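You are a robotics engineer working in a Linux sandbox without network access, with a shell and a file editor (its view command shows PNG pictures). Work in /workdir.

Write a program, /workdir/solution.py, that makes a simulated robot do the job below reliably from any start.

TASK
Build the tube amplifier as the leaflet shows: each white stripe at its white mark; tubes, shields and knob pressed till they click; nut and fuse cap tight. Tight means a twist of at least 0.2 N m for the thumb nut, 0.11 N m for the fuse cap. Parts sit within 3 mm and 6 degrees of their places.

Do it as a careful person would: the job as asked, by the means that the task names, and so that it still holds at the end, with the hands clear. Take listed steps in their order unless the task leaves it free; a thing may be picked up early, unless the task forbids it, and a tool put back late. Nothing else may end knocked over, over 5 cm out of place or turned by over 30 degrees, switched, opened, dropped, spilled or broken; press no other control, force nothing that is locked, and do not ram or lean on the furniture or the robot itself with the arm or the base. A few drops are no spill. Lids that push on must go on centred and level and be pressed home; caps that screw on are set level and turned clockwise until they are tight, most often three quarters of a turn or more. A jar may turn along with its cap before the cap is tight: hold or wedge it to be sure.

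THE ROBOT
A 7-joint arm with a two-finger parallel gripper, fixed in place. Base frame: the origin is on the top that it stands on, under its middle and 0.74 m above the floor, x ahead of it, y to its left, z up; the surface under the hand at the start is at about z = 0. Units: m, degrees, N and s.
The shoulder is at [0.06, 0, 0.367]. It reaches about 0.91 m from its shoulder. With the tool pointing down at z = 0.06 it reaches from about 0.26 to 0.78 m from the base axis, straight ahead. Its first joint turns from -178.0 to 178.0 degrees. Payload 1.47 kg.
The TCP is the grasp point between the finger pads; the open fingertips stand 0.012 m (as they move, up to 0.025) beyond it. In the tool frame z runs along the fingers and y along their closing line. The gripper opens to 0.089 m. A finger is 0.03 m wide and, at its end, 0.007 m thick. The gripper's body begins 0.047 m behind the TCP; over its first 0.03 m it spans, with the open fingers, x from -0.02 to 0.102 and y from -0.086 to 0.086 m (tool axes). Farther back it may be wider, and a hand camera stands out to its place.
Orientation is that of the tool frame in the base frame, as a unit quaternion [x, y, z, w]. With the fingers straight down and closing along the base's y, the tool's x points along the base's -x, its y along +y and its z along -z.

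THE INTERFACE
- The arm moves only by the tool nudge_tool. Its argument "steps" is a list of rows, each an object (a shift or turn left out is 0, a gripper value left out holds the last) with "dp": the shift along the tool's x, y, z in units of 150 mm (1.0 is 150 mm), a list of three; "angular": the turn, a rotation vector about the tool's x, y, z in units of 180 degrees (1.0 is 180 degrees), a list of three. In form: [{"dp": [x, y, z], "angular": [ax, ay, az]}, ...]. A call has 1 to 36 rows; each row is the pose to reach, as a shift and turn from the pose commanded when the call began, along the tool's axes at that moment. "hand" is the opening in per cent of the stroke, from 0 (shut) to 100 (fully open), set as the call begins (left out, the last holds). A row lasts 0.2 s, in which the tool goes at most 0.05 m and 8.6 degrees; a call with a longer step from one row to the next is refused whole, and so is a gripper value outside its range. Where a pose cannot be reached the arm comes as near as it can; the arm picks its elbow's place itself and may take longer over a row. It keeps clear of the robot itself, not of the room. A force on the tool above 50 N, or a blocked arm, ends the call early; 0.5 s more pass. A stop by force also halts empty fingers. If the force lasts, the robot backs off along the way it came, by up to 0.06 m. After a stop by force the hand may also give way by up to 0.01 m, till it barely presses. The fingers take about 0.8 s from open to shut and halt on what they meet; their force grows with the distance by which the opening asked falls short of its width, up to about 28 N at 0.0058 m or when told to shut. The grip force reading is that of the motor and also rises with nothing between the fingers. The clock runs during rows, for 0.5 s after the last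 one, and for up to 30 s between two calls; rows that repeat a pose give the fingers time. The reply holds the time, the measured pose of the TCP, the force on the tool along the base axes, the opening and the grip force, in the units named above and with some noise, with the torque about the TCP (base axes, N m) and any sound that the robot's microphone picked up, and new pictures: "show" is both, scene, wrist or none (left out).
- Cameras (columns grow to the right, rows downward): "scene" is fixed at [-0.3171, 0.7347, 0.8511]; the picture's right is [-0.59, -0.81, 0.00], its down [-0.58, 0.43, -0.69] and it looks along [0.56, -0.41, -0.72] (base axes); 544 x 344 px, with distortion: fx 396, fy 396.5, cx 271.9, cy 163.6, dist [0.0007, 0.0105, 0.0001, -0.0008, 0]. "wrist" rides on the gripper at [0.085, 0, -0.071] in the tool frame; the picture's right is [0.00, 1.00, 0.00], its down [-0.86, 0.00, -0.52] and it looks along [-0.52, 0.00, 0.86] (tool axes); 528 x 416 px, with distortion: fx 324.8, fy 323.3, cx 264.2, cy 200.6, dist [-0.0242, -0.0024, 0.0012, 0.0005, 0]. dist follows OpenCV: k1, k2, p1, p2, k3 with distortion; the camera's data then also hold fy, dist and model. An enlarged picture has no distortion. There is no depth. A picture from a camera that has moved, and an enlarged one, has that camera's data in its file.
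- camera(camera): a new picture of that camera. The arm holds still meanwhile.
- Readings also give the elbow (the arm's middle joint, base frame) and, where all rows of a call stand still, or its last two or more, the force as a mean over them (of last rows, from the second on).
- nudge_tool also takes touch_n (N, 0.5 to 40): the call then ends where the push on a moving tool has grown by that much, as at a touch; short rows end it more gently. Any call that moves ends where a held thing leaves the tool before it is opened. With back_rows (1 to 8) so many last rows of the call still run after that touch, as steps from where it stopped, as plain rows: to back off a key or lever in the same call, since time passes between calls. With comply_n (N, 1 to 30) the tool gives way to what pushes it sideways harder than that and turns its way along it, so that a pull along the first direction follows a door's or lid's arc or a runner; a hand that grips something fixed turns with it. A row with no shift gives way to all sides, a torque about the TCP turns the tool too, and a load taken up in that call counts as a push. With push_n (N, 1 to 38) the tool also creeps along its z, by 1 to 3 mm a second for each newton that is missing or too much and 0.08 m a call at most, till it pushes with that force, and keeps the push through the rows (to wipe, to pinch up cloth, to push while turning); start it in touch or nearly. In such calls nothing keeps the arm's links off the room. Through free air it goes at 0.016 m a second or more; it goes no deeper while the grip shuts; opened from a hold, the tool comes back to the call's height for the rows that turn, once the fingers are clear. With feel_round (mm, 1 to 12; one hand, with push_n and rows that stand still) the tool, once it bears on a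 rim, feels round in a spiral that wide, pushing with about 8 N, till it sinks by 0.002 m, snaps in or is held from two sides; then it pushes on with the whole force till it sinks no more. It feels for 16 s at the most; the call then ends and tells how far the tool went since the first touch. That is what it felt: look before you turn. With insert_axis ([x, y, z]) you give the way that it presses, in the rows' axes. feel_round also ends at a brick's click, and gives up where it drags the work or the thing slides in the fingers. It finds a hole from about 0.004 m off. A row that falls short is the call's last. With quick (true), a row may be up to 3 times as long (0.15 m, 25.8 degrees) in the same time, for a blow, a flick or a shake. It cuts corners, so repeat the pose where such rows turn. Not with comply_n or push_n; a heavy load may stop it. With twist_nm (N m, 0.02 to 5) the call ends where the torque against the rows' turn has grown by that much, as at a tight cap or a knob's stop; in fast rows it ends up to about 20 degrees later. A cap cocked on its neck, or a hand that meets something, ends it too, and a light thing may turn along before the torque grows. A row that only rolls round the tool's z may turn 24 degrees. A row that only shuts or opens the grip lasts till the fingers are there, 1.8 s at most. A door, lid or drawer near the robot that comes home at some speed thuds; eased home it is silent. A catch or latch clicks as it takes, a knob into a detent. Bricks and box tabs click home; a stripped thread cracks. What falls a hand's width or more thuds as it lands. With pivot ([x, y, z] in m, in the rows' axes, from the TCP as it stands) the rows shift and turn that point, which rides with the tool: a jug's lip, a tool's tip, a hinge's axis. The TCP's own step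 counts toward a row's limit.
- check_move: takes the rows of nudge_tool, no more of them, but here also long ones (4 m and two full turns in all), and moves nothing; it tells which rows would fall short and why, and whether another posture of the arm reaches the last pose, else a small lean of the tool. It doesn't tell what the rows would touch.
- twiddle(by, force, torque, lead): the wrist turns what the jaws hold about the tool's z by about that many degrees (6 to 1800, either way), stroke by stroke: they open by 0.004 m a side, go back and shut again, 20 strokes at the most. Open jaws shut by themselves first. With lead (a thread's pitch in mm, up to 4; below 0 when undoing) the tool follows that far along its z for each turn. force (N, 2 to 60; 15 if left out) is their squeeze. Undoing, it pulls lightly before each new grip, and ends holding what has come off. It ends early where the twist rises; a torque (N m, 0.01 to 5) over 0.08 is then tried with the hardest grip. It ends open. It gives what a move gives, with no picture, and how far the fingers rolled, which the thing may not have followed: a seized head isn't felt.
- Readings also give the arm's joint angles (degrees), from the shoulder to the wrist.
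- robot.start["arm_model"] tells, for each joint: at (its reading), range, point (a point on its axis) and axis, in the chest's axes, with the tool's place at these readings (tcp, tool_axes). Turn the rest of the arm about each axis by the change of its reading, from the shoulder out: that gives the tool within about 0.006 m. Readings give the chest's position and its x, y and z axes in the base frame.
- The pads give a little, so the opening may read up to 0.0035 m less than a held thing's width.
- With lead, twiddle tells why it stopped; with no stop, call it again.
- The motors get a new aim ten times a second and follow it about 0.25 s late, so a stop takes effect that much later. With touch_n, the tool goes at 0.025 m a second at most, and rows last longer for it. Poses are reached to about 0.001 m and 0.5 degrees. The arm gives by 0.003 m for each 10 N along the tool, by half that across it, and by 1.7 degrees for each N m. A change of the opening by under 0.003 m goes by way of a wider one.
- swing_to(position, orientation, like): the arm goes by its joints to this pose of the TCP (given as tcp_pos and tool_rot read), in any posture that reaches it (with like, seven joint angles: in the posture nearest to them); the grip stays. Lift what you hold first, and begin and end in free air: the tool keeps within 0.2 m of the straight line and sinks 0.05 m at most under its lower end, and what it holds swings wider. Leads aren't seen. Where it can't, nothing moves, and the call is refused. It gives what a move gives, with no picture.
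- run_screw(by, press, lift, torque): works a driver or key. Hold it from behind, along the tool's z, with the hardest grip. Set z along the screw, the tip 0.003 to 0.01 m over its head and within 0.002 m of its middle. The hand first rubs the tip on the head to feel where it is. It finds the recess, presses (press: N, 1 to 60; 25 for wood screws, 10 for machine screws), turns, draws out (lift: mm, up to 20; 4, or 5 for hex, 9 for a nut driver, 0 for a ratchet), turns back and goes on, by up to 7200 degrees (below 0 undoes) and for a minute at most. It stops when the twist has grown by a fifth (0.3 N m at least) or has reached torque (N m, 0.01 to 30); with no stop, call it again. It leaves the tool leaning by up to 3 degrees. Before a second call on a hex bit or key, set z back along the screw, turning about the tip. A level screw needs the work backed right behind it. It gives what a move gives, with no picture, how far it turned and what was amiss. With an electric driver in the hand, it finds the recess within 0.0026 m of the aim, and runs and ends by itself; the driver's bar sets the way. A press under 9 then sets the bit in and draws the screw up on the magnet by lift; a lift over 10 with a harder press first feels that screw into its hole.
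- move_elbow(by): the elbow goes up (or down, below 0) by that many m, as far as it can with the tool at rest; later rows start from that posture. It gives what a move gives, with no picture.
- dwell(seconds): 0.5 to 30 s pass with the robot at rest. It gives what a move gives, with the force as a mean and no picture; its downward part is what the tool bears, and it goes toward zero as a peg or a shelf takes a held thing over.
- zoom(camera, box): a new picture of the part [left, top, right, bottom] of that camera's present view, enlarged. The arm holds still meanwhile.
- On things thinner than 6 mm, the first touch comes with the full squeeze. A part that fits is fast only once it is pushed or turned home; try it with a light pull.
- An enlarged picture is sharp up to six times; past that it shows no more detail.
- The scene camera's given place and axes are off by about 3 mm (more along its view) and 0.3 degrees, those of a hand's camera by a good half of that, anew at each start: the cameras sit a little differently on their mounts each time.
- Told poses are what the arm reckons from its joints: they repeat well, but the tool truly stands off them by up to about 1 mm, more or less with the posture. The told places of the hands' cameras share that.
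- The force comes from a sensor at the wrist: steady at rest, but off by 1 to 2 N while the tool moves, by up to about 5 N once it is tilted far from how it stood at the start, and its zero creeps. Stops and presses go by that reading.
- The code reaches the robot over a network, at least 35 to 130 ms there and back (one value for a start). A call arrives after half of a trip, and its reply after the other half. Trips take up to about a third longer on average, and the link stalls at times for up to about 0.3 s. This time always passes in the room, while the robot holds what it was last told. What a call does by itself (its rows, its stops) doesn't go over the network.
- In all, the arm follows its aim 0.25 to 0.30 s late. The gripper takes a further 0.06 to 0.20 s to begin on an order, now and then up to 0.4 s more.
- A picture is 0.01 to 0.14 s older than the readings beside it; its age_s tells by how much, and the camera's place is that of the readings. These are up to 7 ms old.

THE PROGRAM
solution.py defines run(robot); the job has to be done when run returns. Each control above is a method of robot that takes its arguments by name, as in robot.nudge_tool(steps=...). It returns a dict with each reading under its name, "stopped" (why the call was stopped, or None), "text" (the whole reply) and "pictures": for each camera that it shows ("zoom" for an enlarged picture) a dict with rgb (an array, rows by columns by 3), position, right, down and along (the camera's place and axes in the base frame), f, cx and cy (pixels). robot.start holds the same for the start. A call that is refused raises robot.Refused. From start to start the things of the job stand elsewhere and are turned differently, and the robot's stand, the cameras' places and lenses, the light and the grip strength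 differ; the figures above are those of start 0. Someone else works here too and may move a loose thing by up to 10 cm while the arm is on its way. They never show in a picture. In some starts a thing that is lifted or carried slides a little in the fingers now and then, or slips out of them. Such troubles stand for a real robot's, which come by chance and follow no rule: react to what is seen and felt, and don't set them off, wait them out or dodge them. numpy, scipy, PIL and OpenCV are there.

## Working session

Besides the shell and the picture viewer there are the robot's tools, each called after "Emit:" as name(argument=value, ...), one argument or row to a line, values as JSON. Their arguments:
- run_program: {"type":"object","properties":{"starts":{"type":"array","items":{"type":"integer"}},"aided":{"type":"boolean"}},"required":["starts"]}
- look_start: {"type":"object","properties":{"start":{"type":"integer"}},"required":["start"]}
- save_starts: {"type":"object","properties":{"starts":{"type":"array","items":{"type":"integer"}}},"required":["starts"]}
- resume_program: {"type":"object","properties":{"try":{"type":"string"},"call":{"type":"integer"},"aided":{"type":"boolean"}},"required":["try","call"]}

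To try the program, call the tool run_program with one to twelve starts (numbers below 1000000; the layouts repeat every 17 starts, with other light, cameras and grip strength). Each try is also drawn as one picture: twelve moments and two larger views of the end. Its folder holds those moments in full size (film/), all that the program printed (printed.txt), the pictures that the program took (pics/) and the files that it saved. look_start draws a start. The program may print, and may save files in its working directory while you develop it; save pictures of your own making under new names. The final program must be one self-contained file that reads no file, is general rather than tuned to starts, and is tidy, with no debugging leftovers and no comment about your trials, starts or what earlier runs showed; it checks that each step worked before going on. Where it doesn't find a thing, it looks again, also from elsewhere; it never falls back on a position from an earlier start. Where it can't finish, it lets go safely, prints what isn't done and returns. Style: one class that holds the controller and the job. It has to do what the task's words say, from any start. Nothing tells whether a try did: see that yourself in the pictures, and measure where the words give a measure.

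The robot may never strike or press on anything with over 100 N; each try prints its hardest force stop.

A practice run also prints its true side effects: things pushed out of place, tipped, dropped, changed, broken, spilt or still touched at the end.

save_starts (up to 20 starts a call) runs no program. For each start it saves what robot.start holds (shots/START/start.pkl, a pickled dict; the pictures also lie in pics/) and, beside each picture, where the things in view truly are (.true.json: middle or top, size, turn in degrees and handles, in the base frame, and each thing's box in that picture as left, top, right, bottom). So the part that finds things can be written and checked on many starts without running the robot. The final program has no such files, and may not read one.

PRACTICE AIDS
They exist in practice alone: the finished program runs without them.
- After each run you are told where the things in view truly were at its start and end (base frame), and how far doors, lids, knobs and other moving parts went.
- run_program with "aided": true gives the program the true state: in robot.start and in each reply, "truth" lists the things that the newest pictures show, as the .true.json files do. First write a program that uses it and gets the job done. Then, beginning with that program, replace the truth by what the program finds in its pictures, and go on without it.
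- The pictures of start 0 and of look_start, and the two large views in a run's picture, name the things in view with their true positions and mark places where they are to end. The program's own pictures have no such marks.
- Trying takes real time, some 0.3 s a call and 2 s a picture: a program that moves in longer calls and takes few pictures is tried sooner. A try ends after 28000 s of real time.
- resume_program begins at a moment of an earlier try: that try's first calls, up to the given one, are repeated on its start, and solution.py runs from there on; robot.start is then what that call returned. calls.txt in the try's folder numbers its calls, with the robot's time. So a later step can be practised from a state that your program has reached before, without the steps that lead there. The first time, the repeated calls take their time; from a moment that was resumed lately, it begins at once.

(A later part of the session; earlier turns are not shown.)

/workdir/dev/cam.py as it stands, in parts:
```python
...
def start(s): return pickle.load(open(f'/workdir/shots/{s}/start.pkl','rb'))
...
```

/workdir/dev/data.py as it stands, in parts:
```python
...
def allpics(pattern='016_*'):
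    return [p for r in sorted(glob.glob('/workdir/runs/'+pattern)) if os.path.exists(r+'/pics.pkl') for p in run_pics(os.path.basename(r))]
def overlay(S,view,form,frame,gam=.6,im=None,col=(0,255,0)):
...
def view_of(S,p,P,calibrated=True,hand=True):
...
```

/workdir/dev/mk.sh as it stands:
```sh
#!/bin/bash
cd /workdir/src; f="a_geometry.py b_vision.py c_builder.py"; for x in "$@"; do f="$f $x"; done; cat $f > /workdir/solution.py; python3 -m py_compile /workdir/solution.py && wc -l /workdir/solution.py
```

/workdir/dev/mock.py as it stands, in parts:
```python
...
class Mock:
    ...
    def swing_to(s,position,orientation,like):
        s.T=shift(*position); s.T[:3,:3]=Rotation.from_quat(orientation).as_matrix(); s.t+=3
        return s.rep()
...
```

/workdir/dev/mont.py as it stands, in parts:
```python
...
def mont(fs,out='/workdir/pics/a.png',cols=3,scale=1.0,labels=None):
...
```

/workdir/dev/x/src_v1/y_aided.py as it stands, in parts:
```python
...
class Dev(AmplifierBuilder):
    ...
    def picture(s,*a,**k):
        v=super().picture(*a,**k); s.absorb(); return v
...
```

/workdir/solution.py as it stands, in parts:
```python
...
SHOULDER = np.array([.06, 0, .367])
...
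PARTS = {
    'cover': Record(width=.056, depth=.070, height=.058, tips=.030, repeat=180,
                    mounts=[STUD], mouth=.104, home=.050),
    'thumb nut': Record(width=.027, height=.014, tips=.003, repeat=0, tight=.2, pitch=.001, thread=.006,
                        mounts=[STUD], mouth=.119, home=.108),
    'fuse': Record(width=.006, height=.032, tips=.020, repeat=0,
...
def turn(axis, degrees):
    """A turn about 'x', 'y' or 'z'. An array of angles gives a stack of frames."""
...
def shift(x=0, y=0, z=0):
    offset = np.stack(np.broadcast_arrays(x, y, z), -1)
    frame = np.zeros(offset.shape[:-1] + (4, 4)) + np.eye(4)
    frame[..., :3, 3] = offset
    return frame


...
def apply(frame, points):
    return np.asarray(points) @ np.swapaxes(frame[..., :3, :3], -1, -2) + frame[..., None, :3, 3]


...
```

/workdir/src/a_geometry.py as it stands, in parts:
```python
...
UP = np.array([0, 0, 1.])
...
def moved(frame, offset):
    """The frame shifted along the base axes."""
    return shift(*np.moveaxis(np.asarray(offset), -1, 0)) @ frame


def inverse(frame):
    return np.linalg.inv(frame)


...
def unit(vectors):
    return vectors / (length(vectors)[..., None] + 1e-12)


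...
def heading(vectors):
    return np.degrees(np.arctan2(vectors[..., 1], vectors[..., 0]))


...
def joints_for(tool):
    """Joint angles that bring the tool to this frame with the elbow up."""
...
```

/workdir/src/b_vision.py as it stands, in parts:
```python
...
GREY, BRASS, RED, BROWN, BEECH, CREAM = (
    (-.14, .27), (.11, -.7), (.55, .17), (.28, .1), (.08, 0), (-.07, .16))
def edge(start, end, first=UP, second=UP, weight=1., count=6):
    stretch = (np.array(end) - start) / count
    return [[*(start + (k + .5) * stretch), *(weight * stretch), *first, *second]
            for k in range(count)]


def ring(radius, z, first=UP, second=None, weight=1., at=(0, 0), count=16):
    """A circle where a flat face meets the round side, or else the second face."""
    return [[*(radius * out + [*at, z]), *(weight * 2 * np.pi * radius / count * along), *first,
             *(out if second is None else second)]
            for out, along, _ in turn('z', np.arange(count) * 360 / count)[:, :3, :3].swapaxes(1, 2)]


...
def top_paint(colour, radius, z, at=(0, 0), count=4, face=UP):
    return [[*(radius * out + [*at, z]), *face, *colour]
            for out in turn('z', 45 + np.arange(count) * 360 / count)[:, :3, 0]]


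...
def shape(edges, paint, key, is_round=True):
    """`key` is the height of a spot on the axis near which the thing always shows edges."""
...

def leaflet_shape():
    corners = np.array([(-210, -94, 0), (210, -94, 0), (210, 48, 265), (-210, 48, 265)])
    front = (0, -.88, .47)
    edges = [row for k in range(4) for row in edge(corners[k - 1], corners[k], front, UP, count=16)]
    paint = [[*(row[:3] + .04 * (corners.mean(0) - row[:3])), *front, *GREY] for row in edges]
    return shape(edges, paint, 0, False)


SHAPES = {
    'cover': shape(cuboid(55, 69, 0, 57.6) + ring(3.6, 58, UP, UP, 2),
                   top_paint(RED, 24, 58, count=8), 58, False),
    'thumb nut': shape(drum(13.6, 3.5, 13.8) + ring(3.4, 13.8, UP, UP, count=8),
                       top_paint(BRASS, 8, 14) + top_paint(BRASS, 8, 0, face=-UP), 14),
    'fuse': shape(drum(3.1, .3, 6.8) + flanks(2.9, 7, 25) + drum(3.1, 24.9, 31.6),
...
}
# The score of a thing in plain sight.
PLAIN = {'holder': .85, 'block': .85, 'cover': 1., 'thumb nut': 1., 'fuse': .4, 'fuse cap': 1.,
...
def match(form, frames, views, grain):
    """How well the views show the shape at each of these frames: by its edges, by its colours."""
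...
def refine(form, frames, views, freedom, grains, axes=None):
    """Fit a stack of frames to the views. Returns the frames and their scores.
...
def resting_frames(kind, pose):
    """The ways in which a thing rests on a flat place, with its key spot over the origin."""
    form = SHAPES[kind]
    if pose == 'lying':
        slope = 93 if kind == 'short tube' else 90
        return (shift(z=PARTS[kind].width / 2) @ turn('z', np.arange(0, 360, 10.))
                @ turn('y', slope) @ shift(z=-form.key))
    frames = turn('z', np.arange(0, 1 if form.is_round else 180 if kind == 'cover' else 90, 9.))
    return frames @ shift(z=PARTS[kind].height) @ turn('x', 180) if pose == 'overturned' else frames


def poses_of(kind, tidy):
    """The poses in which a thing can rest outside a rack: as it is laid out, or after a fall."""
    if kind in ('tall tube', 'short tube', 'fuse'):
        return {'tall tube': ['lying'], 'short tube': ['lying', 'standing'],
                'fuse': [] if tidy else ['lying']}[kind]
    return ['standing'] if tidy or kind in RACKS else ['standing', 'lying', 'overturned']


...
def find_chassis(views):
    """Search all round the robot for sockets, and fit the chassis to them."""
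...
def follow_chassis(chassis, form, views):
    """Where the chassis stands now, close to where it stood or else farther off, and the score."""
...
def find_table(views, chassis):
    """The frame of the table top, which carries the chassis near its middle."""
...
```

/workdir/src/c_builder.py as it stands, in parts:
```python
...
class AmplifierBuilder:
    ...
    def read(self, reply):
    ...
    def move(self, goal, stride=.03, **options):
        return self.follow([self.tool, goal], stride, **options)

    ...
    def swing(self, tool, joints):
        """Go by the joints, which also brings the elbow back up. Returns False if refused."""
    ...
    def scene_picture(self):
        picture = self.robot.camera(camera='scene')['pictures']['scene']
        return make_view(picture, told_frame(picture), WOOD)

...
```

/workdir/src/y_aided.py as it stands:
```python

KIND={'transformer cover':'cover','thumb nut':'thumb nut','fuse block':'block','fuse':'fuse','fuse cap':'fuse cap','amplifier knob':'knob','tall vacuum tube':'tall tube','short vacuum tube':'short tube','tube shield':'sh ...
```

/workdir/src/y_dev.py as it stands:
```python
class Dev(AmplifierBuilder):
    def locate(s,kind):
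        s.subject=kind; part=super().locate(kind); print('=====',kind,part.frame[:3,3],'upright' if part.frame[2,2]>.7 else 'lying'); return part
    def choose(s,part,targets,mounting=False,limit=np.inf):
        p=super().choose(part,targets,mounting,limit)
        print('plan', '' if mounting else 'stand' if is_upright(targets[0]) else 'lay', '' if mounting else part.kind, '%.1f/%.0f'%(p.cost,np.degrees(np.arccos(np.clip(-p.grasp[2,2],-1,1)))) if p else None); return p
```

View /workdir/runs/023_start113/film.png

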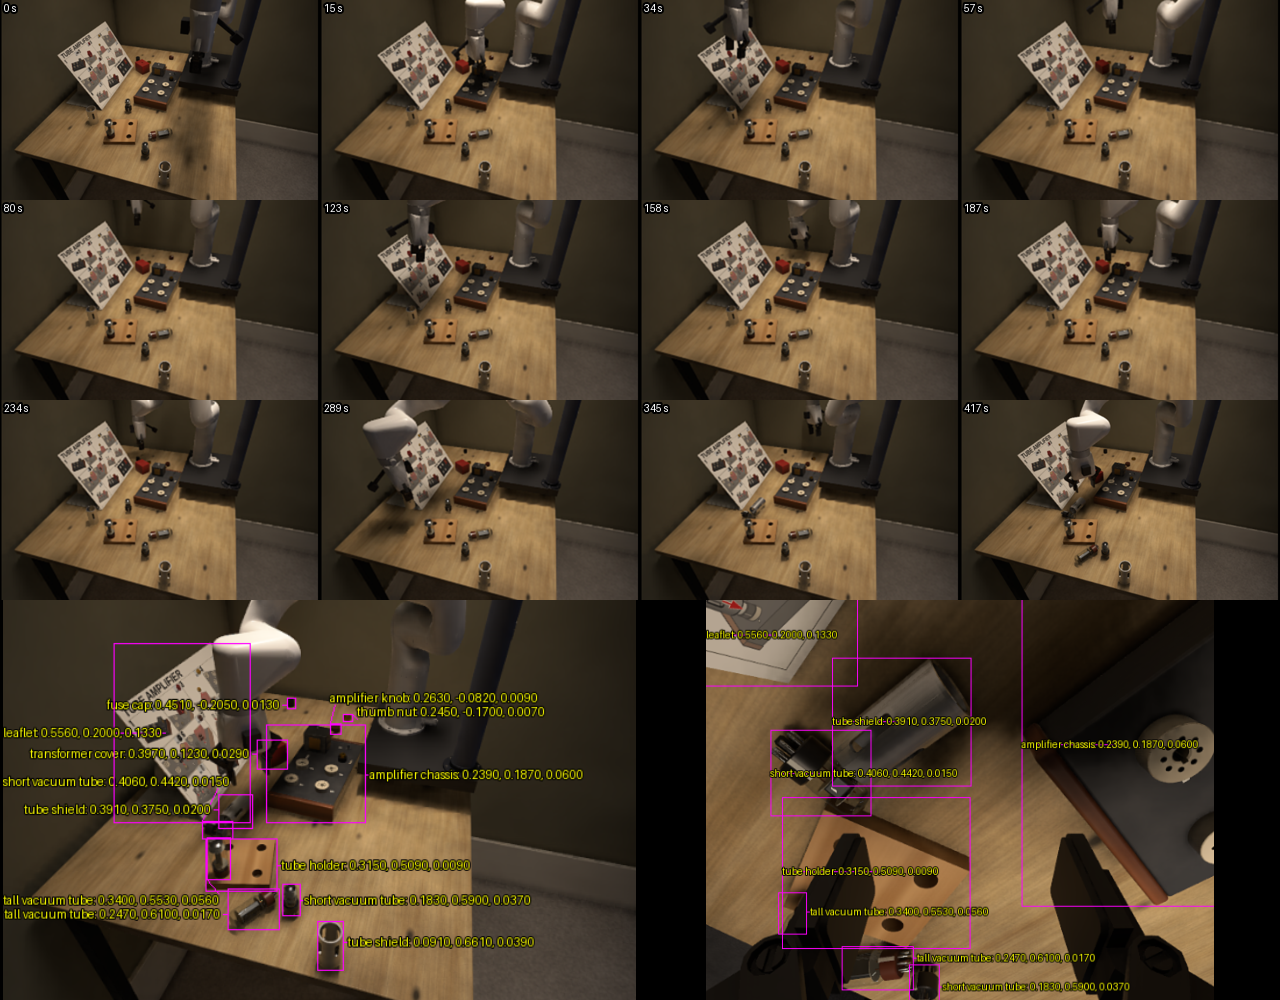

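```bash
cd /workdir && for r in 022_start85 022_start97; do grep -B3 "leant" runs/$r/log.txt | cut -c1-190; echo; done; python3 - <<'E'
import sys; sys.path[:0]=['.']
from solution import *
np.set_printoptions(precision=3,suppress=True)
def pts(q):
    f=shift(*SHOULDER); out=[]
    for (x,z),ax,a in zip([(0,0),(0,0),(0,0),(.0525,.293),(-.0775,.3425),(0,0),(-.076,.247)],'zyzyzyz',q):
        f=f@shift(x,0,z)@turn(ax,a); out.append(f[:3,3])
    return out[3],out[4],out[6]
for q in [(-64,-38,-3,152,19,80,88),(92,-80,62,143,72,92,-24),(-86,-39,9,128,-5,114,-46),(-106,-52,-4,134,2,108,-62),(-91,-46,2,156,1,90,-50),(-77,-40,6,119,23,90,-129)]:
    print(q,*pts(q))
E
```

```text
137 search/sweep camera
138 sweep/look_at/travel 2 {'hand': 78.65} t215 p 223.0 169.6 318.5 F -0.3 -0.2 0.0 Mz 0.0 o70.1 q 47 -38 2 149 -2 80 19 
139 look_at/travel/swing 0 {'position': [0.2380992590781706, -0.11674764941179494, 0.32115533950022046], 'like': [-31.677050694330944, -49.19207999448606, 0.08648623926850973, 155.7941435294
140 look_at/travel/swing 0 {'position': [-0.014083350031258612, -0.1806314072560093, 0.3175756895163466], 'like': [-112.21001165605468, -61.290190952583785, -0.06934481400807613, 162.2809723
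141 sweep/look_at/travel 1 {'hand': 78.65} t227 p 219.6 -175.0 319.9 F 0.1 0.0 -0.1 Mz 0.0 o70.1 q -64 -38 -3 152 19 80 88 ['the wrist leant on something, up to 17 N', 'hardest press of base

181 sweep/look_at/travel 3 {'hand': 78.65} t290 p -320.0 9.4 294.9 F 0.2 1.1 -0.2 Mz 0.03 o69.9 q 151 -26 27 149 18 44 15 
182 look_at/travel/swing swing_to REFUSED it found no way there; nothing moved
183 look_at/travel/swing swing_to REFUSED it found no way there; nothing moved
184 sweep/look_at/travel 20  t292 p -319.4 7.3 295.3 F -0.3 0.7 -0.2 Mz 0.03 o69.9 q 92 -80 62 143 72 92 -24 ['the forearm leant on something, up to 54 N', 'hardest press of base, trunk or a
185 sweep/look_at/travel 1 {'hand': 78.65} t294 p -319.9 7.2 299.3 F 0.1 0.6 -0.7 Mz 0.03 o69.9 q 92 -80 62 142 72 92 -24 ['the forearm leant on something, up to 14 N', 'hardest press of bas
186 look_at/travel/swing swing_to REFUSED it found no way there; nothing moved
187 look_at/travel/swing swing_to REFUSED it found no way there; nothing moved
188 sweep/look_at/travel 19  t296 p -317.9 5.5 303.2 F 0.0 0.5 -0.4 Mz 0.03 o69.9 q 95 -76 61 143 70 88 -23 ['the forearm leant on something, up to 63 N', 'hardest press of base, trunk or ar

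(-64, -38, -3, 152, 19, 80, 88) [-0.003  0.124  0.63 ] [ 0.137 -0.191  0.561] [ 0.22  -0.175  0.317]
(92, -80, 62, 143, 72, 92, -24) [ 0.024 -0.286  0.442] [-0.221 -0.049  0.527] [-0.316  0.008  0.293]
(-86, -39, 9, 128, -5, 114, -46) [0.058 0.144 0.627] [ 0.131 -0.189  0.708] [ 0.079 -0.171  0.456]
(-106, -52, -4, 134, 2, 108, -62) [0.111 0.192 0.589] [ 0.001 -0.117  0.712] [ 0.013 -0.155  0.457]
(-91, -46, 2, 156, 1, 90, -50) [0.065 0.174 0.608] [ 0.066 -0.174  0.564] [ 0.064 -0.161  0.306]
(-77, -40, 6, 119, 23, 90, -129) [0.032 0.146 0.625] [ 0.138 -0.158  0.765] [ 0.252 -0.245  0.55 ]
```

```bash
cd /workdir && python3 - <<'E'
import sys,pickle,glob; sys.path[:0]=['.','dev']
import numpy as np
from cam import start
np.set_printoptions(precision=2,suppress=True)
for k in range(17): s=start(k); print(k,np.array(s['pictures']['scene']['position']),np.array(s['tcp_pos']),end=' ; ')
E
cat > src/y_exp.py <<'E'

class Dev(Dev):
    def build(s):
        s.move(moved(s.tool,(.45-s.tool[2,3])*UP))
        for eye,at in (((.35,.5,.6),(0,.17,.7)),((.25,.6,.7),(0,.1,.7)),((.5,.3,.65),(-.1,.2,.7)),((.5,-.1,.65),(0,.17,.75)),((.3,.55,.5),(-.05,.17,.8))):
            z=unit(np.array(at)-eye)
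            for roll in (0,180,90,-90,45,-45,135,-135):
                x=unit(np.cross(z,UP)); F=shift(*eye); F[:3,:3]=np.column_stack([x,np.cross(z,x),z])
                T=F@turn('z',roll)@inverse(s.camera)
                try:
                    s.read(s.robot.swing_to(position=T[:3,3].tolist(),orientation=Rotation.from_matrix(T[:3,:3]).as_quat().tolist()))
                except s.robot.Refused: continue
                s.picture(); break
E
dev/mk.sh y_aided.py y_dev.py y_exp.py z_log.py
```

```text
0 [-0.32  0.73  0.85] [0.29 0.38 0.32] ; 1 [0.45 0.57 0.98] [ 0.45 -0.1   0.33] ; 2 [0.42 0.59 0.88] [ 0.46 -0.04  0.32] ; 3 [0.54 0.86 1.05] [ 0.3  -0.35  0.27] ; 4 [-0.21  0.84  1.18] [0.38 0.15 0.3 ] ; 5 [0.36 0.7  0.97] [ 0.47 -0.2   0.29] ; 6 [0.45 0.59 0.93] [0.46 0.03 0.28] ; 7 [-0.28  0.79  0.69] [ 0.44 -0.14  0.32] ; 8 [0.41 1.   1.04] [0.42 0.21 0.36] ; 9 [0.61 0.63 0.62] [ 0.39 -0.01  0.37] ; 10 [1.15 0.45 0.58] [ 0.43 -0.13  0.36] ; 11 [-0.02  0.85  0.87] [0.02 0.51 0.28] ; 12 [0.55 0.86 1.13] [ 0.41 -0.31  0.34] ; 13 [0.45 0.86 1.15] [ 0.33 -0.25  0.33] ; 14 [0.36 1.03 1.04] [0.44 0.01 0.35] ; 15 [-0.42  0.36  0.79] [0.44 0.3  0.31] ; 16 [-0.19  1.25  1.  ] [-0.06  0.47  0.33] ; 1805 /workdir/solution.py
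```

Emit:
run_program(
  starts=[113],
  aided=true,
)

```text
start 113: the program ran to its end; ended at 6 s after 37 calls; force stops 0; side effects: none; picture: runs/024_start113/film.png
truly, at the start (base frame, m): amplifier chassis middle [0.239, 0.187, 0.06], turned -94.0 degrees; transformer cover middle [0.392, 0.024, 0.029], turned 58.0 degrees; tall vacuum tube middle [0.34, 0.551, 0.056], turned -60.0 degrees; tall vacuum tube middle [0.155, 0.485, 0.017], turned -60.0 degrees; short vacuum tube middle [0.336, 0.379, 0.037], turned -153.0 degrees; short vacuum tube middle [0.183, 0.59, 0.037], turned 78.0 degrees; tube shield middle [0.456, 0.483, 0.039], turned -134.0 degrees; tube shield middle [0.091, 0.662, 0.039], turned -43.0 degrees; thumb nut middle [0.382, -0.07, 0.007], turned -158.0 degrees; fuse cap middle [0.463, -0.09, 0.013], turned 11.0 degrees; amplifier knob middle [0.261, -0.174, 0.009], turned 134.0 degrees; tube holder middle [0.315, 0.508, 0.009], turned -75.0 degrees
truly, at the end (base frame, m): amplifier chassis middle [0.239, 0.187, 0.06], turned -94.0 degrees; transformer cover middle [0.392, 0.024, 0.029], turned 58.0 degrees; tall vacuum tube middle [0.34, 0.551, 0.056], turned -60.0 degrees; tall vacuum tube middle [0.155, 0.485, 0.017], turned -60.0 degrees; short vacuum tube middle [0.336, 0.379, 0.037], turned -153.0 degrees; short vacuum tube middle [0.183, 0.59, 0.037], turned 78.0 degrees; tube shield middle [0.456, 0.483, 0.039], turned -134.0 degrees; tube shield middle [0.091, 0.662, 0.039], turned -43.0 degrees; thumb nut middle [0.382, -0.07, 0.007], turned -158.0 degrees; fuse cap middle [0.463, -0.09, 0.013], turned 11.0 degrees; amplifier knob middle [0.261, -0.174, 0.009], turned 134.0 degrees
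cpu 1 MB 104 calls 37 pics 1 robot time 5.7
```

```bash
cd /workdir && grep -v REFUSED runs/024*/log.txt | cut -c1-160; python3 - <<'E'
import sys,glob; sys.path[:0]=['dev']
import mont
mont.GAM=.6
fs=sorted(glob.glob('runs/024*/pics/*wrist.png'))[-1:]+[glob.glob('shots/%d/pics/*scene.png'%k)[0] for k in (9,10,15)]
mont.mont(fs,cols=2)
E
```

```text
1  3  t1 p 45.6 478.7 449.7 F 0.0 0.2 -0.2 Mz 0.0 o88.8 q 85 0 7 97 0 83 -88 
28 _run_module_as_main 0  t6 p 407.9 -18.4 663.1 F 4.1 -0.4 1.2 Mz 0.47 o88.8 q -33 21 2 77 84 156 -3 ['the forearm leant on something, up to 50 N', 'hardest pr
29 _run_module_as_main camera
```

View /workdir/pics/a.png

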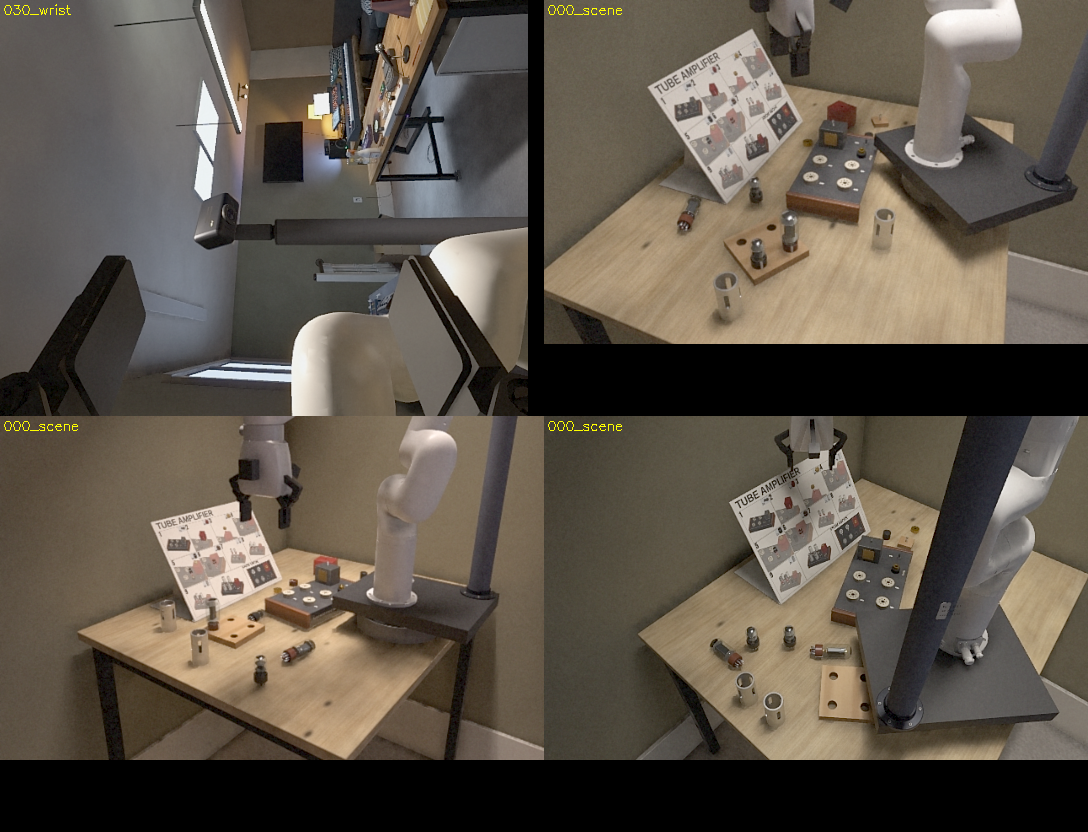

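```bash
cd /workdir && cat > src/y_exp.py <<'E'

class Dev(Dev):
    def build(s):
        views = [s.scene_picture()]
        s.move(moved(s.tool,(.42-s.tool[2,3])*UP))
        s.chassis,score=find_chassis([s.scene_picture(),s.picture()])
        b=heading(s.chassis[:3,3]-SHOULDER)
        home = turn('z', b) @ shift(.32, 0, .42)
        home = moved(home @ turn('x', 180), SHOULDER * [1, 1, 0])
        if not s.swing(home, joints_for(home)): s.move(home)
        views += [s.scene_picture(), s.picture()]
        s.chassis, score = follow_chassis(s.chassis, SHAPES['chassis'], views[2:])
        s.table = find_table(views, s.chassis)
        print('table',s.table[:3,3],heading(s.table[:3,0]),b)
        p=home[:3,3]+[0,0,.03]
        for a in (75,10):
            T=shift(*p)@turn('z',heading(s.table[:3,0])+a)@turn('y',-55)@turn('z',180)@turn('x',180)
            s.move(shift(*p)@turn('z',b+90)@turn('x',180)) if a==75 else 0
            s.move(T); s.picture()
E
dev/mk.sh y_aided.py y_dev.py y_exp.py z_log.py
```

```text
1811 /workdir/solution.py
```

Emit:
run_program(
  starts=[102,113,107,112],
  aided=true,
)

```text
start 102: the program ran to its end; ended at 14 s after 12 calls; force stops 0; side effects: none; picture: runs/025_start102/film.png
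truly, at the start (base frame, m): amplifier chassis middle [0.233, 0.184, 0.06], turned -87.0 degrees; transformer cover middle [0.38, -0.014, 0.029], turned 85.0 degrees; tall vacuum tube middle [0.339, 0.482, 0.056], turned -97.0 degrees; tall vacuum tube middle [0.157, 0.433, 0.017], turned 83.0 degrees; short vacuum tube middle [0.312, 0.417, 0.042], turned -87.0 degrees; short vacuum tube middle [0.132, 0.564, 0.037], turned -153.0 degrees; tube shield middle [0.342, 0.583, 0.039], turned 93.0 degrees; tube shield middle [0.457, 0.631, 0.039], turned -105.0 degrees; thumb nut middle [0.28, -0.239, 0.007], turned 95.0 degrees; fuse cap middle [0.256, -0.15, 0.013], turned -167.0 degrees; amplifier knob middle [0.282, -0.012, 0.009], turned 125.0 degrees; tube holder middle [0.293, 0.463, 0.009], turned -112.0 degrees
truly, at the end (base frame, m): amplifier chassis middle [0.233, 0.184, 0.06], turned -87.0 degrees; transformer cover middle [0.38, -0.014, 0.029], turned 85.0 degrees; tall vacuum tube middle [0.339, 0.482, 0.056], turned -97.0 degrees; tall vacuum tube middle [0.157, 0.433, 0.017], turned 83.0 degrees; short vacuum tube middle [0.312, 0.417, 0.042], turned -87.0 degrees; short vacuum tube middle [0.132, 0.564, 0.037], turned -153.0 degrees; tube shield middle [0.342, 0.583, 0.039], turned 93.0 degrees; tube shield middle [0.457, 0.631, 0.039], turned -105.0 degrees; thumb nut middle [0.28, -0.239, 0.007], turned 95.0 degrees; fuse cap middle [0.256, -0.15, 0.013], turned -167.0 degrees; amplifier knob middle [0.282, -0.012, 0.009], turned 125.0 degrees
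cpu 2 MB 204 calls 12 pics 7 robot time 13.8

start 113: the program ran to its end; ended at 13 s after 12 calls; force stops 0; side effects: none; picture: runs/025_start113/film.png
truly, at the start (base frame, m): amplifier chassis middle [0.239, 0.187, 0.06], turned -94.0 degrees; transformer cover middle [0.392, 0.024, 0.029], turned 58.0 degrees; tall vacuum tube middle [0.34, 0.551, 0.056], turned -60.0 degrees; tall vacuum tube middle [0.155, 0.485, 0.017], turned -60.0 degrees; short vacuum tube middle [0.336, 0.379, 0.037], turned -153.0 degrees; short vacuum tube middle [0.183, 0.59, 0.037], turned 78.0 degrees; tube shield middle [0.456, 0.483, 0.039], turned -134.0 degrees; tube shield middle [0.091, 0.662, 0.039], turned -43.0 degrees; thumb nut middle [0.382, -0.07, 0.007], turned -158.0 degrees; fuse cap middle [0.463, -0.09, 0.013], turned 11.0 degrees; amplifier knob middle [0.261, -0.174, 0.009], turned 134.0 degrees; tube holder middle [0.315, 0.508, 0.009], turned -75.0 degrees
truly, at the end (base frame, m): amplifier chassis middle [0.239, 0.187, 0.06], turned -94.0 degrees; transformer cover middle [0.392, 0.024, 0.029], turned 58.0 degrees; tall vacuum tube middle [0.34, 0.551, 0.056], turned -60.0 degrees; tall vacuum tube middle [0.155, 0.485, 0.017], turned -60.0 degrees; short vacuum tube middle [0.336, 0.379, 0.037], turned -153.0 degrees; short vacuum tube middle [0.183, 0.59, 0.037], turned 78.0 degrees; tube shield middle [0.456, 0.483, 0.039], turned -134.0 degrees; tube shield middle [0.091, 0.662, 0.039], turned -43.0 degrees; thumb nut middle [0.382, -0.07, 0.007], turned -158.0 degrees; fuse cap middle [0.463, -0.09, 0.013], turned 11.0 degrees; amplifier knob middle [0.261, -0.174, 0.009], turned 134.0 degrees
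cpu 2 MB 195 calls 12 pics 7 robot time 12.9

start 107: the program ran to its end; ended at 15 s after 12 calls; force stops 0; side effects: none; picture: runs/025_start107/film.png
truly, at the start (base frame, m): amplifier chassis middle [0.325, -0.098, 0.06], turned -126.0 degrees; transformer cover middle [0.142, -0.408, 0.029], turned -19.0 degrees; tall vacuum tube middle [0.74, 0.167, 0.017], turned 111.0 degrees; tall vacuum tube middle [0.332, 0.144, 0.017], turned -38.0 degrees; short vacuum tube middle [0.592, 0.077, 0.042], turned -127.0 degrees; short vacuum tube middle [0.403, 0.285, 0.037], turned -19.0 degrees; tube shield middle [0.719, 0.204, 0.039], turned -2.0 degrees; tube shield middle [0.641, 0.263, 0.039], turned 148.0 degrees; thumb nut middle [0.219, 0.007, 0.007], turned 134.0 degrees; fuse cap middle [0.159, -0.246, 0.013], turned -90.0 degrees; tube holder middle [0.607, 0.124, 0.009], turned -152.0 degrees
truly, at the end (base frame, m): amplifier chassis middle [0.325, -0.098, 0.06], turned -126.0 degrees; transformer cover middle [0.142, -0.408, 0.029], turned -19.0 degrees; tall vacuum tube middle [0.74, 0.167, 0.017], turned 111.0 degrees; tall vacuum tube middle [0.332, 0.144, 0.017], turned -38.0 degrees; short vacuum tube middle [0.592, 0.077, 0.042], turned -127.0 degrees; short vacuum tube middle [0.403, 0.285, 0.037], turned -19.0 degrees; tube shield middle [0.719, 0.204, 0.039], turned -2.0 degrees; tube shield middle [0.641, 0.263, 0.039], turned 148.0 degrees; thumb nut middle [0.219, 0.007, 0.007], turned 134.0 degrees; fuse cap middle [0.159, -0.246, 0.013], turned -90.0 degrees; leaflet middle [0.554, -0.216, 0.133], turned -133.0 degrees
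cpu 2 MB 192 calls 12 pics 7 robot time 14.9

start 112: the program ran to its end; ended at 16 s after 12 calls; force stops 0; side effects: none; picture: runs/025_start112/film.png
truly, at the start (base frame, m): amplifier chassis middle [0.027, -0.238, 0.06], turned 172.0 degrees; transformer cover middle [-0.237, -0.376, 0.029], turned 7.0 degrees; tall vacuum tube middle [0.345, -0.364, 0.056], turned -164.0 degrees; tall vacuum tube middle [0.31, -0.119, 0.017], turned -101.0 degrees; short vacuum tube middle [0.21, -0.328, 0.015], turned 146.0 degrees; short vacuum tube middle [0.459, -0.114, 0.037], turned -85.0 degrees; tube shield middle [0.465, -0.291, 0.039], turned 49.0 degrees; tube shield middle [0.392, -0.485, 0.039], turned -83.0 degrees; thumb nut middle [0.004, -0.407, 0.007], turned 76.0 degrees; fuse cap middle [-0.277, -0.246, 0.013], turned 90.0 degrees; amplifier knob middle [-0.083, -0.407, 0.009], turned -120.0 degrees; tube holder middle [0.309, -0.33, 0.009], turned -179.0 degrees
truly, at the end (base frame, m): amplifier chassis middle [0.027, -0.238, 0.06], turned 172.0 degrees; transformer cover middle [-0.237, -0.376, 0.029], turned 7.0 degrees; short vacuum tube middle [0.21, -0.328, 0.015], turned 146.0 degrees; thumb nut middle [0.004, -0.407, 0.007], turned 76.0 degrees; fuse cap middle [-0.277, -0.246, 0.013], turned 90.0 degrees; amplifier knob middle [-0.083, -0.407, 0.009], turned -120.0 degrees; leaflet middle [0.113, -0.557, 0.133], turned -179.0 degrees
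cpu 2 MB 186 calls 12 pics 7 robot time 15.5
```

```bash
cd /workdir && grep -h -E "^table|leant" runs/025*/log.txt | cut -c1-200; python3 - <<'E'
import sys,glob; sys.path[:0]=['dev']
import mont
mont.GAM=.7
fs=[f for r in (102,113,107,112) for f in sorted(glob.glob('runs/025_start%d/pics/*wrist.png'%r))[-2:]]
mont.mont(fs,cols=4,scale=.75)
E
```

```text
table [0.2585 0.2128 0.    ] -89.59578776469557 46.841701457403964
table [ 0.3318 -0.0245  0.    ] -135.17810545089645 -13.578594811016016
table [ 0.0631 -0.255   0.    ] 179.646199423959 -97.4143308633007
table [0.2753 0.2094 0.    ] -89.7386485034934 46.324641228847874
```

View /workdir/pics/a.png

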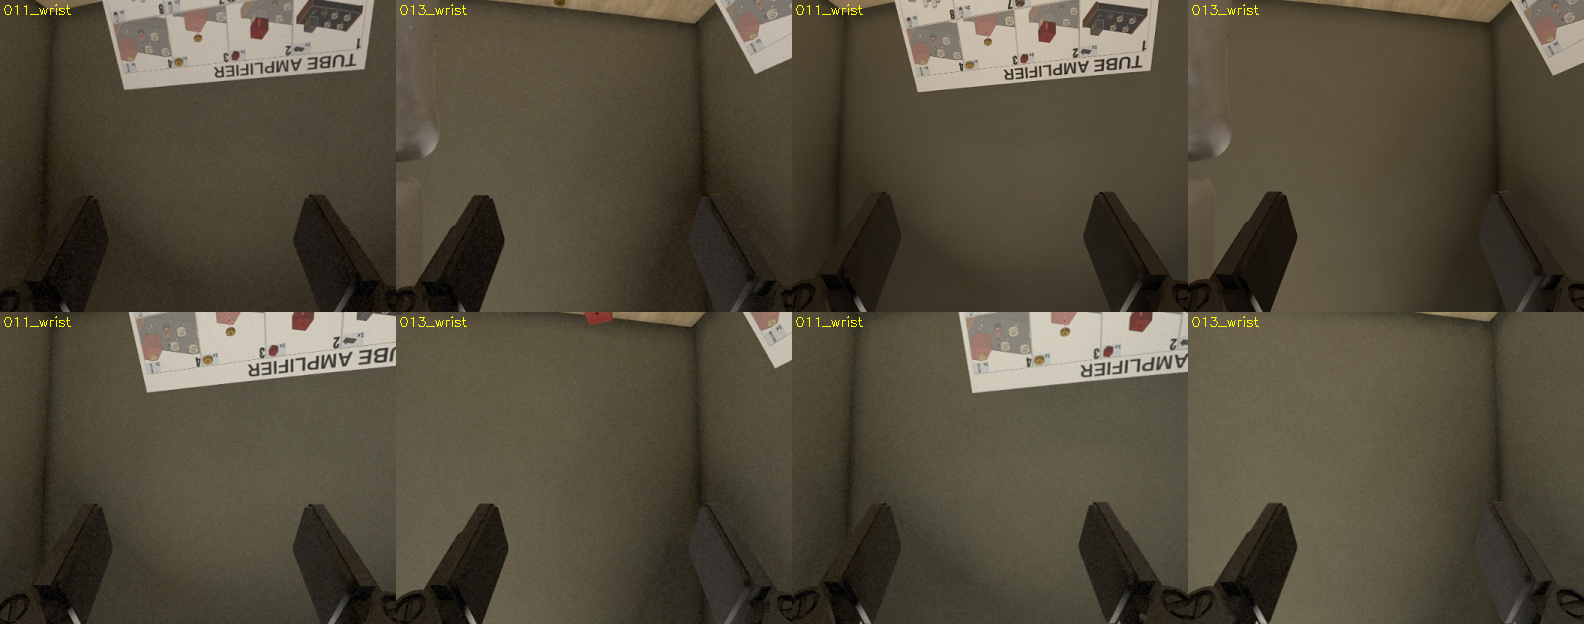

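```bash
cd /workdir && cat > dev/drops.py <<'E'
import sys; sys.path[:0]=['/workdir','/workdir/dev']
from data import *
def drops(pattern='023_*'):
    P=allpics(pattern); D={}
    for p in P:
        s=p['subject']
        if isinstance(s,tuple) and p['file'].endswith('zoom.png'): D.setdefault((p['run'],s[2]),dict(kind=s[1],truth=s[3],pics=[],run=p['run']))['pics'].append(p)
    return list(D.values()),P
if __name__=='__main__':
    import mont; mont.GAM=.7
    D,P=drops(); kinds=sys.argv[1].split(','); D=[d for d in D if d['kind'] in kinds and (len(sys.argv)<3 or d['truth']['tilt']>10)]
    D.sort(key=lambda d:d['kind'])
    fs=[p['file'] for d in D for p in d['pics'][:3]]; lab=['%s %s t%d'%(d['run'][-3:],d['kind'],d['truth']['tilt']) for d in D for p in d['pics'][:3]]
    mont.mont(fs,cols=6,scale=.5,labels=lab)
E
python3 dev/drops.py "thumb nut,fuse cap,knob" x
```

```text
(no output)
```

View /workdir/pics/a.png

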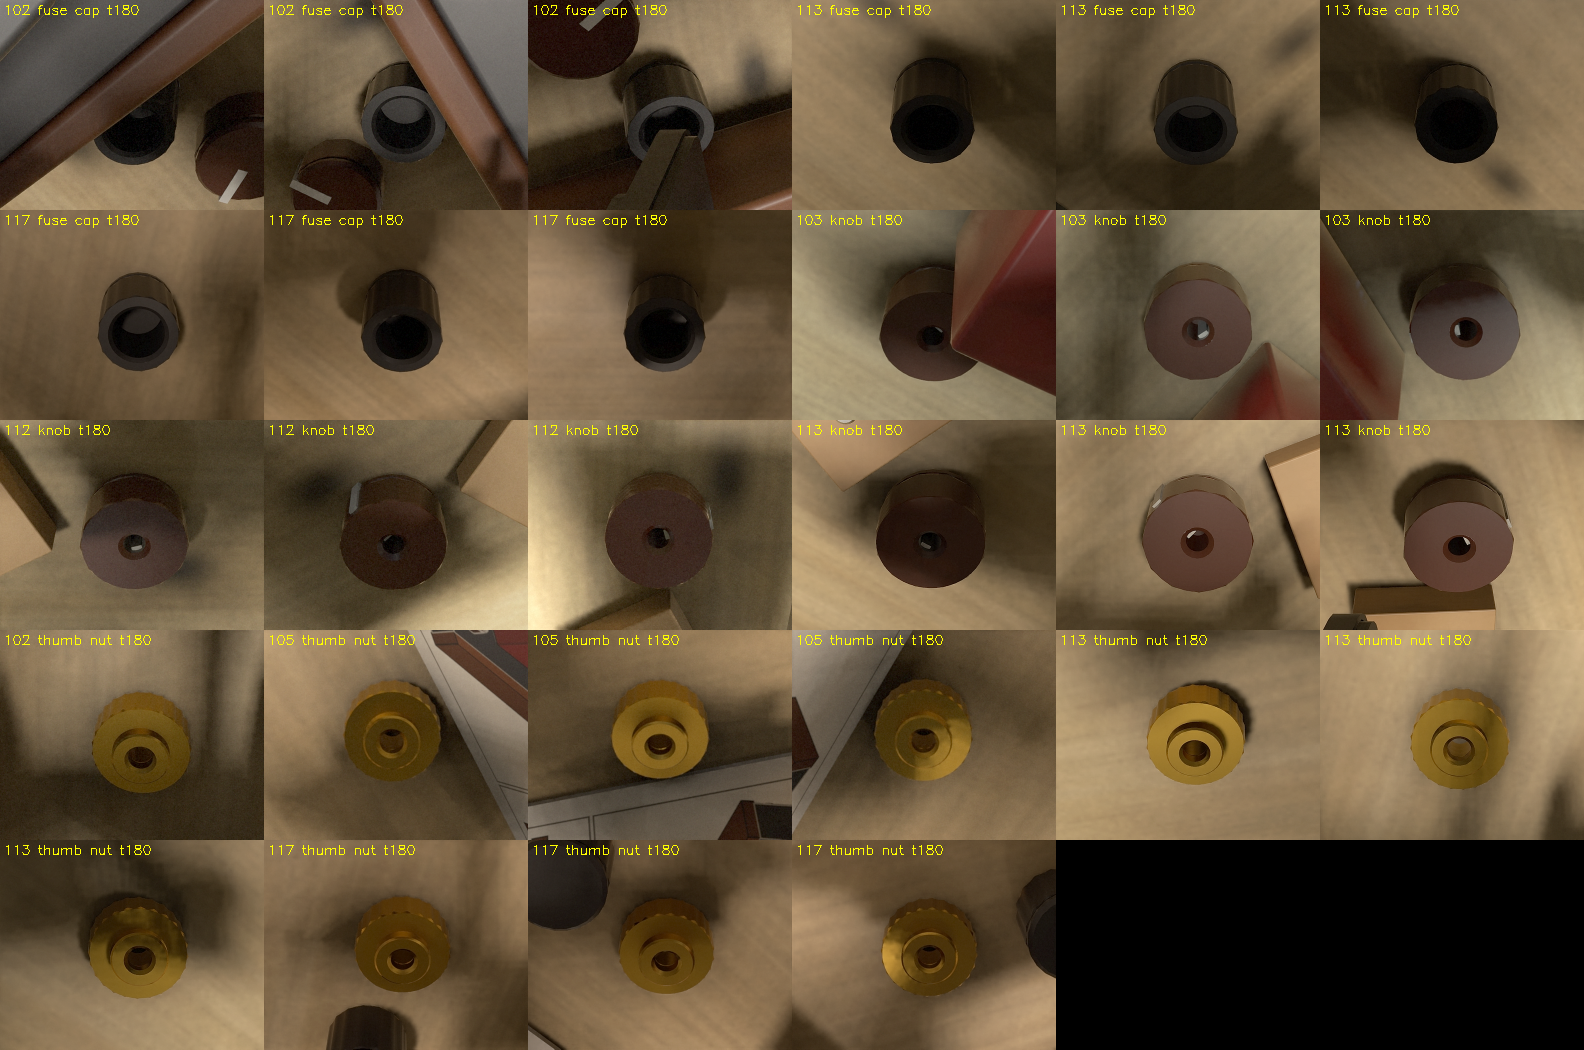

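```bash
cd /workdir && python3 - <<'E'
import sys; sys.path[:0]=['dev']
from drops import *
import mont; mont.GAM=.7
D,P=drops()
D=[d for d in D if d['kind']=='shield' and d['truth']['tilt']>10][:8:2]+[d for d in D if d['kind'] in('cover','fuse') and d['truth']['tilt']>10]
D.sort(key=lambda d:d['kind'])
fs=[p['file'] for d in D for p in d['pics'][:3]]; lab=['%s %s t%d'%(d['run'][-3:],d['kind'],d['truth']['tilt']) for d in D for p in d['pics'][:3]]
mont.mont(fs,cols=6,scale=.5,labels=lab)
E
```

```text
(no output)
```

View /workdir/pics/a.png

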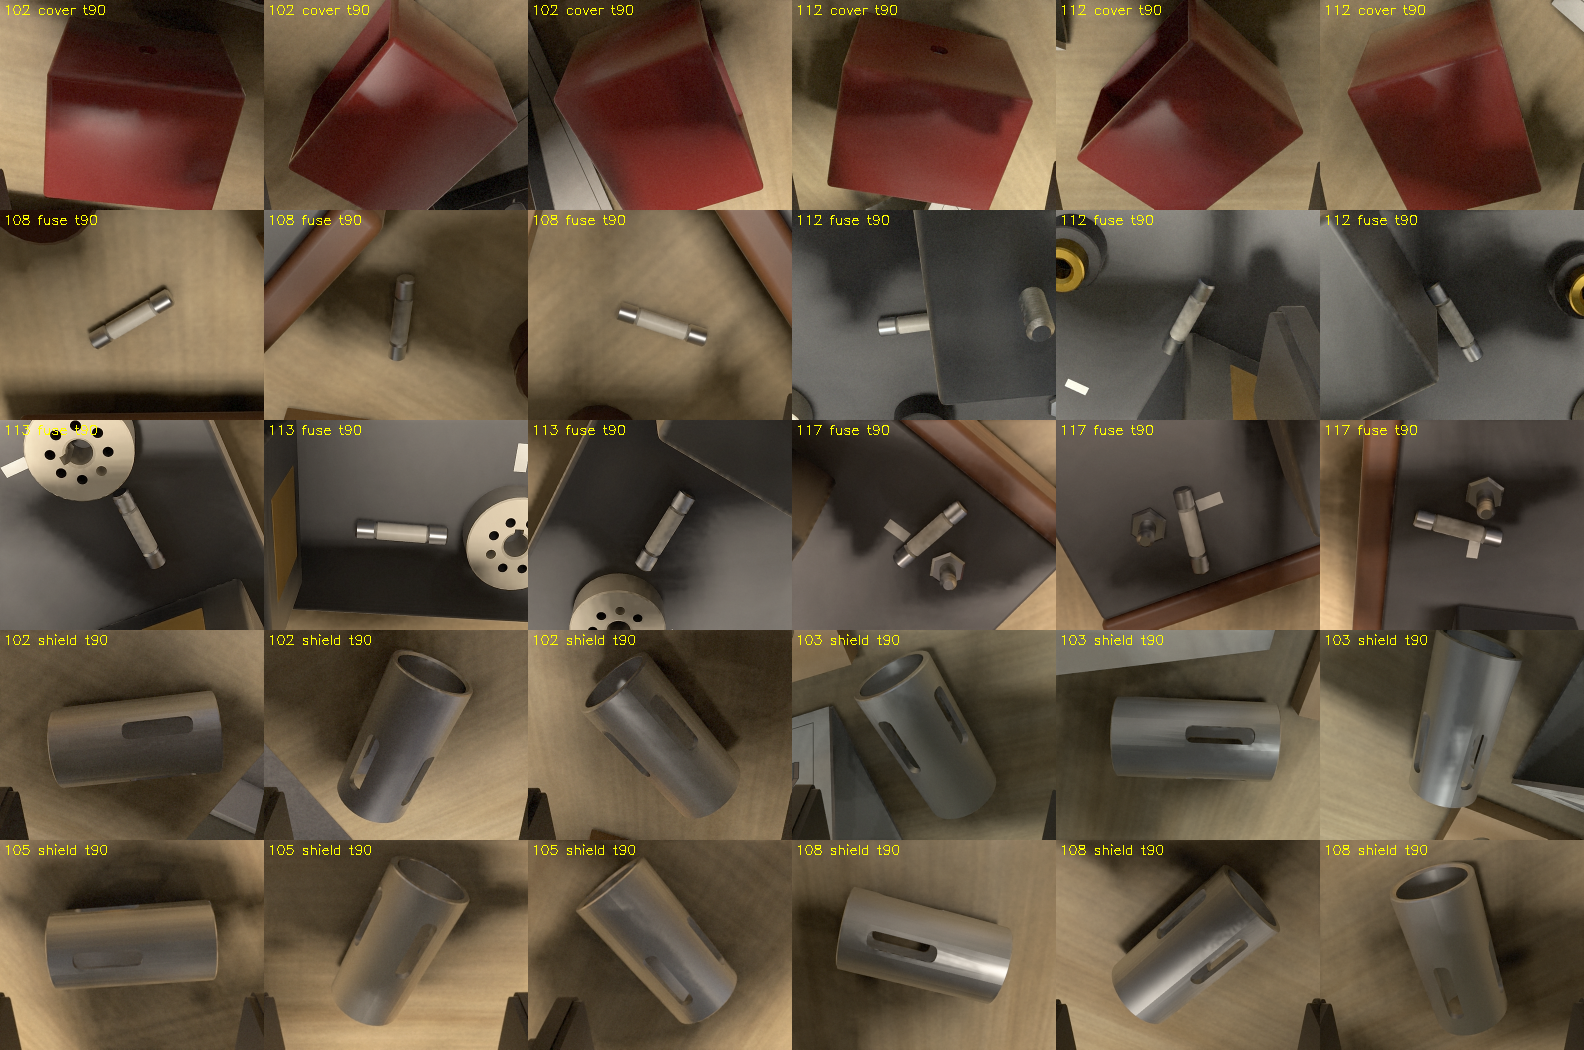

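```bash
cd /workdir && python3 - <<'E'
p='src/b_vision.py'; s=open(p).read()
def rep(a,b):
    global s
    assert s.count(a)==1,(s.count(a),a); s=s.replace(a,b)
rep('''def leaflet_shape():''','''def slots(radius, width, low, high):
    """Three long openings in a round side."""
    rows = []
    for out, along, _ in turn('z', [0, 120, 240])[:, :3, :3].swapaxes(1, 2):
        face, ends = out, [radius * out + z * UP for z in (low, high)]
        for side in (-width / 2 * along, width / 2 * along):
            rows += edge(ends[0] + side + 2 * UP, ends[1] + side - 2 * UP, face, face)
        for end in ends:
            rows += edge(end - width / 4 * along, end + width / 4 * along, face, face, 3, 2)
    return rows


def leaflet_shape():''')
rep('''# The score of a thing in plain sight.''','''# The edges that tell a fallen part's top from its foot, or a fuse from a pair of lines.
MARKS = {kind: shape(edges, top_paint(GREY, 0, 0), 0, kind not in ('cover', 'shield')) for kind, edges in {
    'cover': ring(3.6, 58, UP, UP, 5),
    'thumb nut': ring(7.7, 0, -UP, -UP) + ring(4.4, 0, -UP, -UP),
    'fuse': [row for z in (.2, 6.8, 25.2, 31.8) for row in ring(3, z)],
    'fuse cap': ring(9, 0, -UP, -UP),
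    'knob': ring(4.7, 0, -UP, -UP) + ring(3.2, 1, -UP, -UP),
    'shield': slots(19.4, 8, 34, 66),
}.items()}
# The score of a thing in plain sight.''')
rep('''        slope = 93 if kind == 'short tube' else 90
        return (shift(z=PARTS[kind].width / 2) @ turn('z', np.arange(0, 360, 10.))
                @ turn('y', slope) @ shift(z=-form.key))
''','''        spec, slope = PARTS[kind], 94 if kind == 'short tube' else 90
        sides = [(spec.width, 0)] + ([(spec.depth, 90)] if hasattr(spec, 'depth') else [])
        return np.vstack([shift(z=width / 2) @ turn('z', np.arange(0, 360, 10.)) @ turn('y', slope)
                          @ turn('z', roll) @ shift(z=-form.key) for width, roll in sides])
''')
open(p,'w').write(s)
E
dev/mk.sh y_aided.py y_dev.py
cat > dev/w30.py <<'E'
import sys; sys.path[:0]=['/workdir','/workdir/dev']
import solution as S
from solution import *
from drops import *
import mont
np.set_printoptions(precision=2,suppress=True,linewidth=200)
D,P=drops(); ims=[]
for d in D:
    k=d['kind']
    if k not in sys.argv[1].split(','): continue
    views=[view_of(S,p,P) for p in d['pics']]; c=np.array(d['truth']['centre']); floor=d['truth']['foot_top_z'][0]; floor=0 if floor<.01 else floor
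    spec=PARTS[k]; out=[]
    for pose in poses_of(k,False):
        rests=resting_frames(k,pose); mids=apply(rests,[spec.height/2*UP])[:,0]*[1,1,0]
        fr=moved(rests,[c[0],c[1],floor]-mids)
        e,_=match(SHAPES[k],fr,views,.002)
        order=np.argsort(-e)[:6]
        f,sc=refine(SHAPES[k],fr[order],views,[.002,.002,0,0,0,3*(len(rests)>1)],(.002,.001,.0005))
        m=match(MARKS[k],f[:,None]@turn('z',np.arange(0,120 if k=='shield' else 1,4.)),views,.0005)[0].max(1)
        j=np.argmax(sc[0]+m); out.append((pose,sc[0,j],sc[1,j],m[j],f[j],[(round(a,2),round(b,2)) for a,b in zip(sc[0],m) if a>sc[0,j]-.15]))
    b=max(out,key=lambda o:o[1]+o[3])
    print(d['run'][-3:],k,'t%d'%d['truth']['tilt'],len(views),'|'.join(' %s %.2f %.2f m%.2f '%(o[0][:4],*o[1:4]) for o in out), sorted(set((float(x),float(y)) for x,y in b[5])) if k in('shield','cover') else '')
    r=np.argmax(match(MARKS[k],b[4]@turn('z',np.arange(0,120 if k=='shield' else 1,4.)),views,.0005)[0])
    im=overlay(S,views[0],SHAPES[k],b[4]); ims.append(overlay(S,views[0],MARKS[k],b[4]@turn('z',4*r),im=im,col=(0,255,255)))
mont.mont(ims,cols=5,scale=.6)
E
python3 dev/w30.py "thumb nut,fuse cap,knob"; python3 dev/w30.py shield,cover,fuse
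```

```text
1774 /workdir/solution.pyTraceback (most recent call last):
  File "/workdir/dev/w30.py", line 11, in <module>
    views=[view_of(S,p,P) for p in d['pics']]; c=np.array(d['truth']['centre']); floor=d['truth']['foot_top_z'][0]; floor=0 if floor<.01 else floor
           ~~~~~~~^^^^^^^
  File "/workdir/dev/data.py", line 28, in view_of
    g=S.apply(st['table'],[[x,y,0] for x in np.arange(-.45,.45,.01) for y in np.arange(-.2,.2,.01)])
  File "/workdir/solution.py", line 94, in apply
    return np.asarray(points) @ np.swapaxes(frame[..., :3, :3], -1, -2) + frame[..., None, :3, 3]
                                            ~~~~~^^^^^^^^^^^^^
TypeError: 'NoneType' object is not subscriptable
Traceback (most recent call last):
  File "/workdir/dev/w30.py", line 11, in <module>
    views=[view_of(S,p,P) for p in d['pics']]; c=np.array(d['truth']['centre']); floor=d['truth']['foot_top_z'][0]; floor=0 if floor<.01 else floor
           ~~~~~~~^^^^^^^
  File "/workdir/dev/data.py", line 28, in view_of
    g=S.apply(st['table'],[[x,y,0] for x in np.arange(-.45,.45,.01) for y in np.arange(-.2,.2,.01)])
  File "/workdir/solution.py", line 94, in apply
    return np.asarray(points) @ np.swapaxes(frame[..., :3, :3], -1, -2) + frame[..., None, :3, 3]
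                                            ~~~~~^^^^^^^^^^^^^
TypeError: 'NoneType' object is not subscriptable
```

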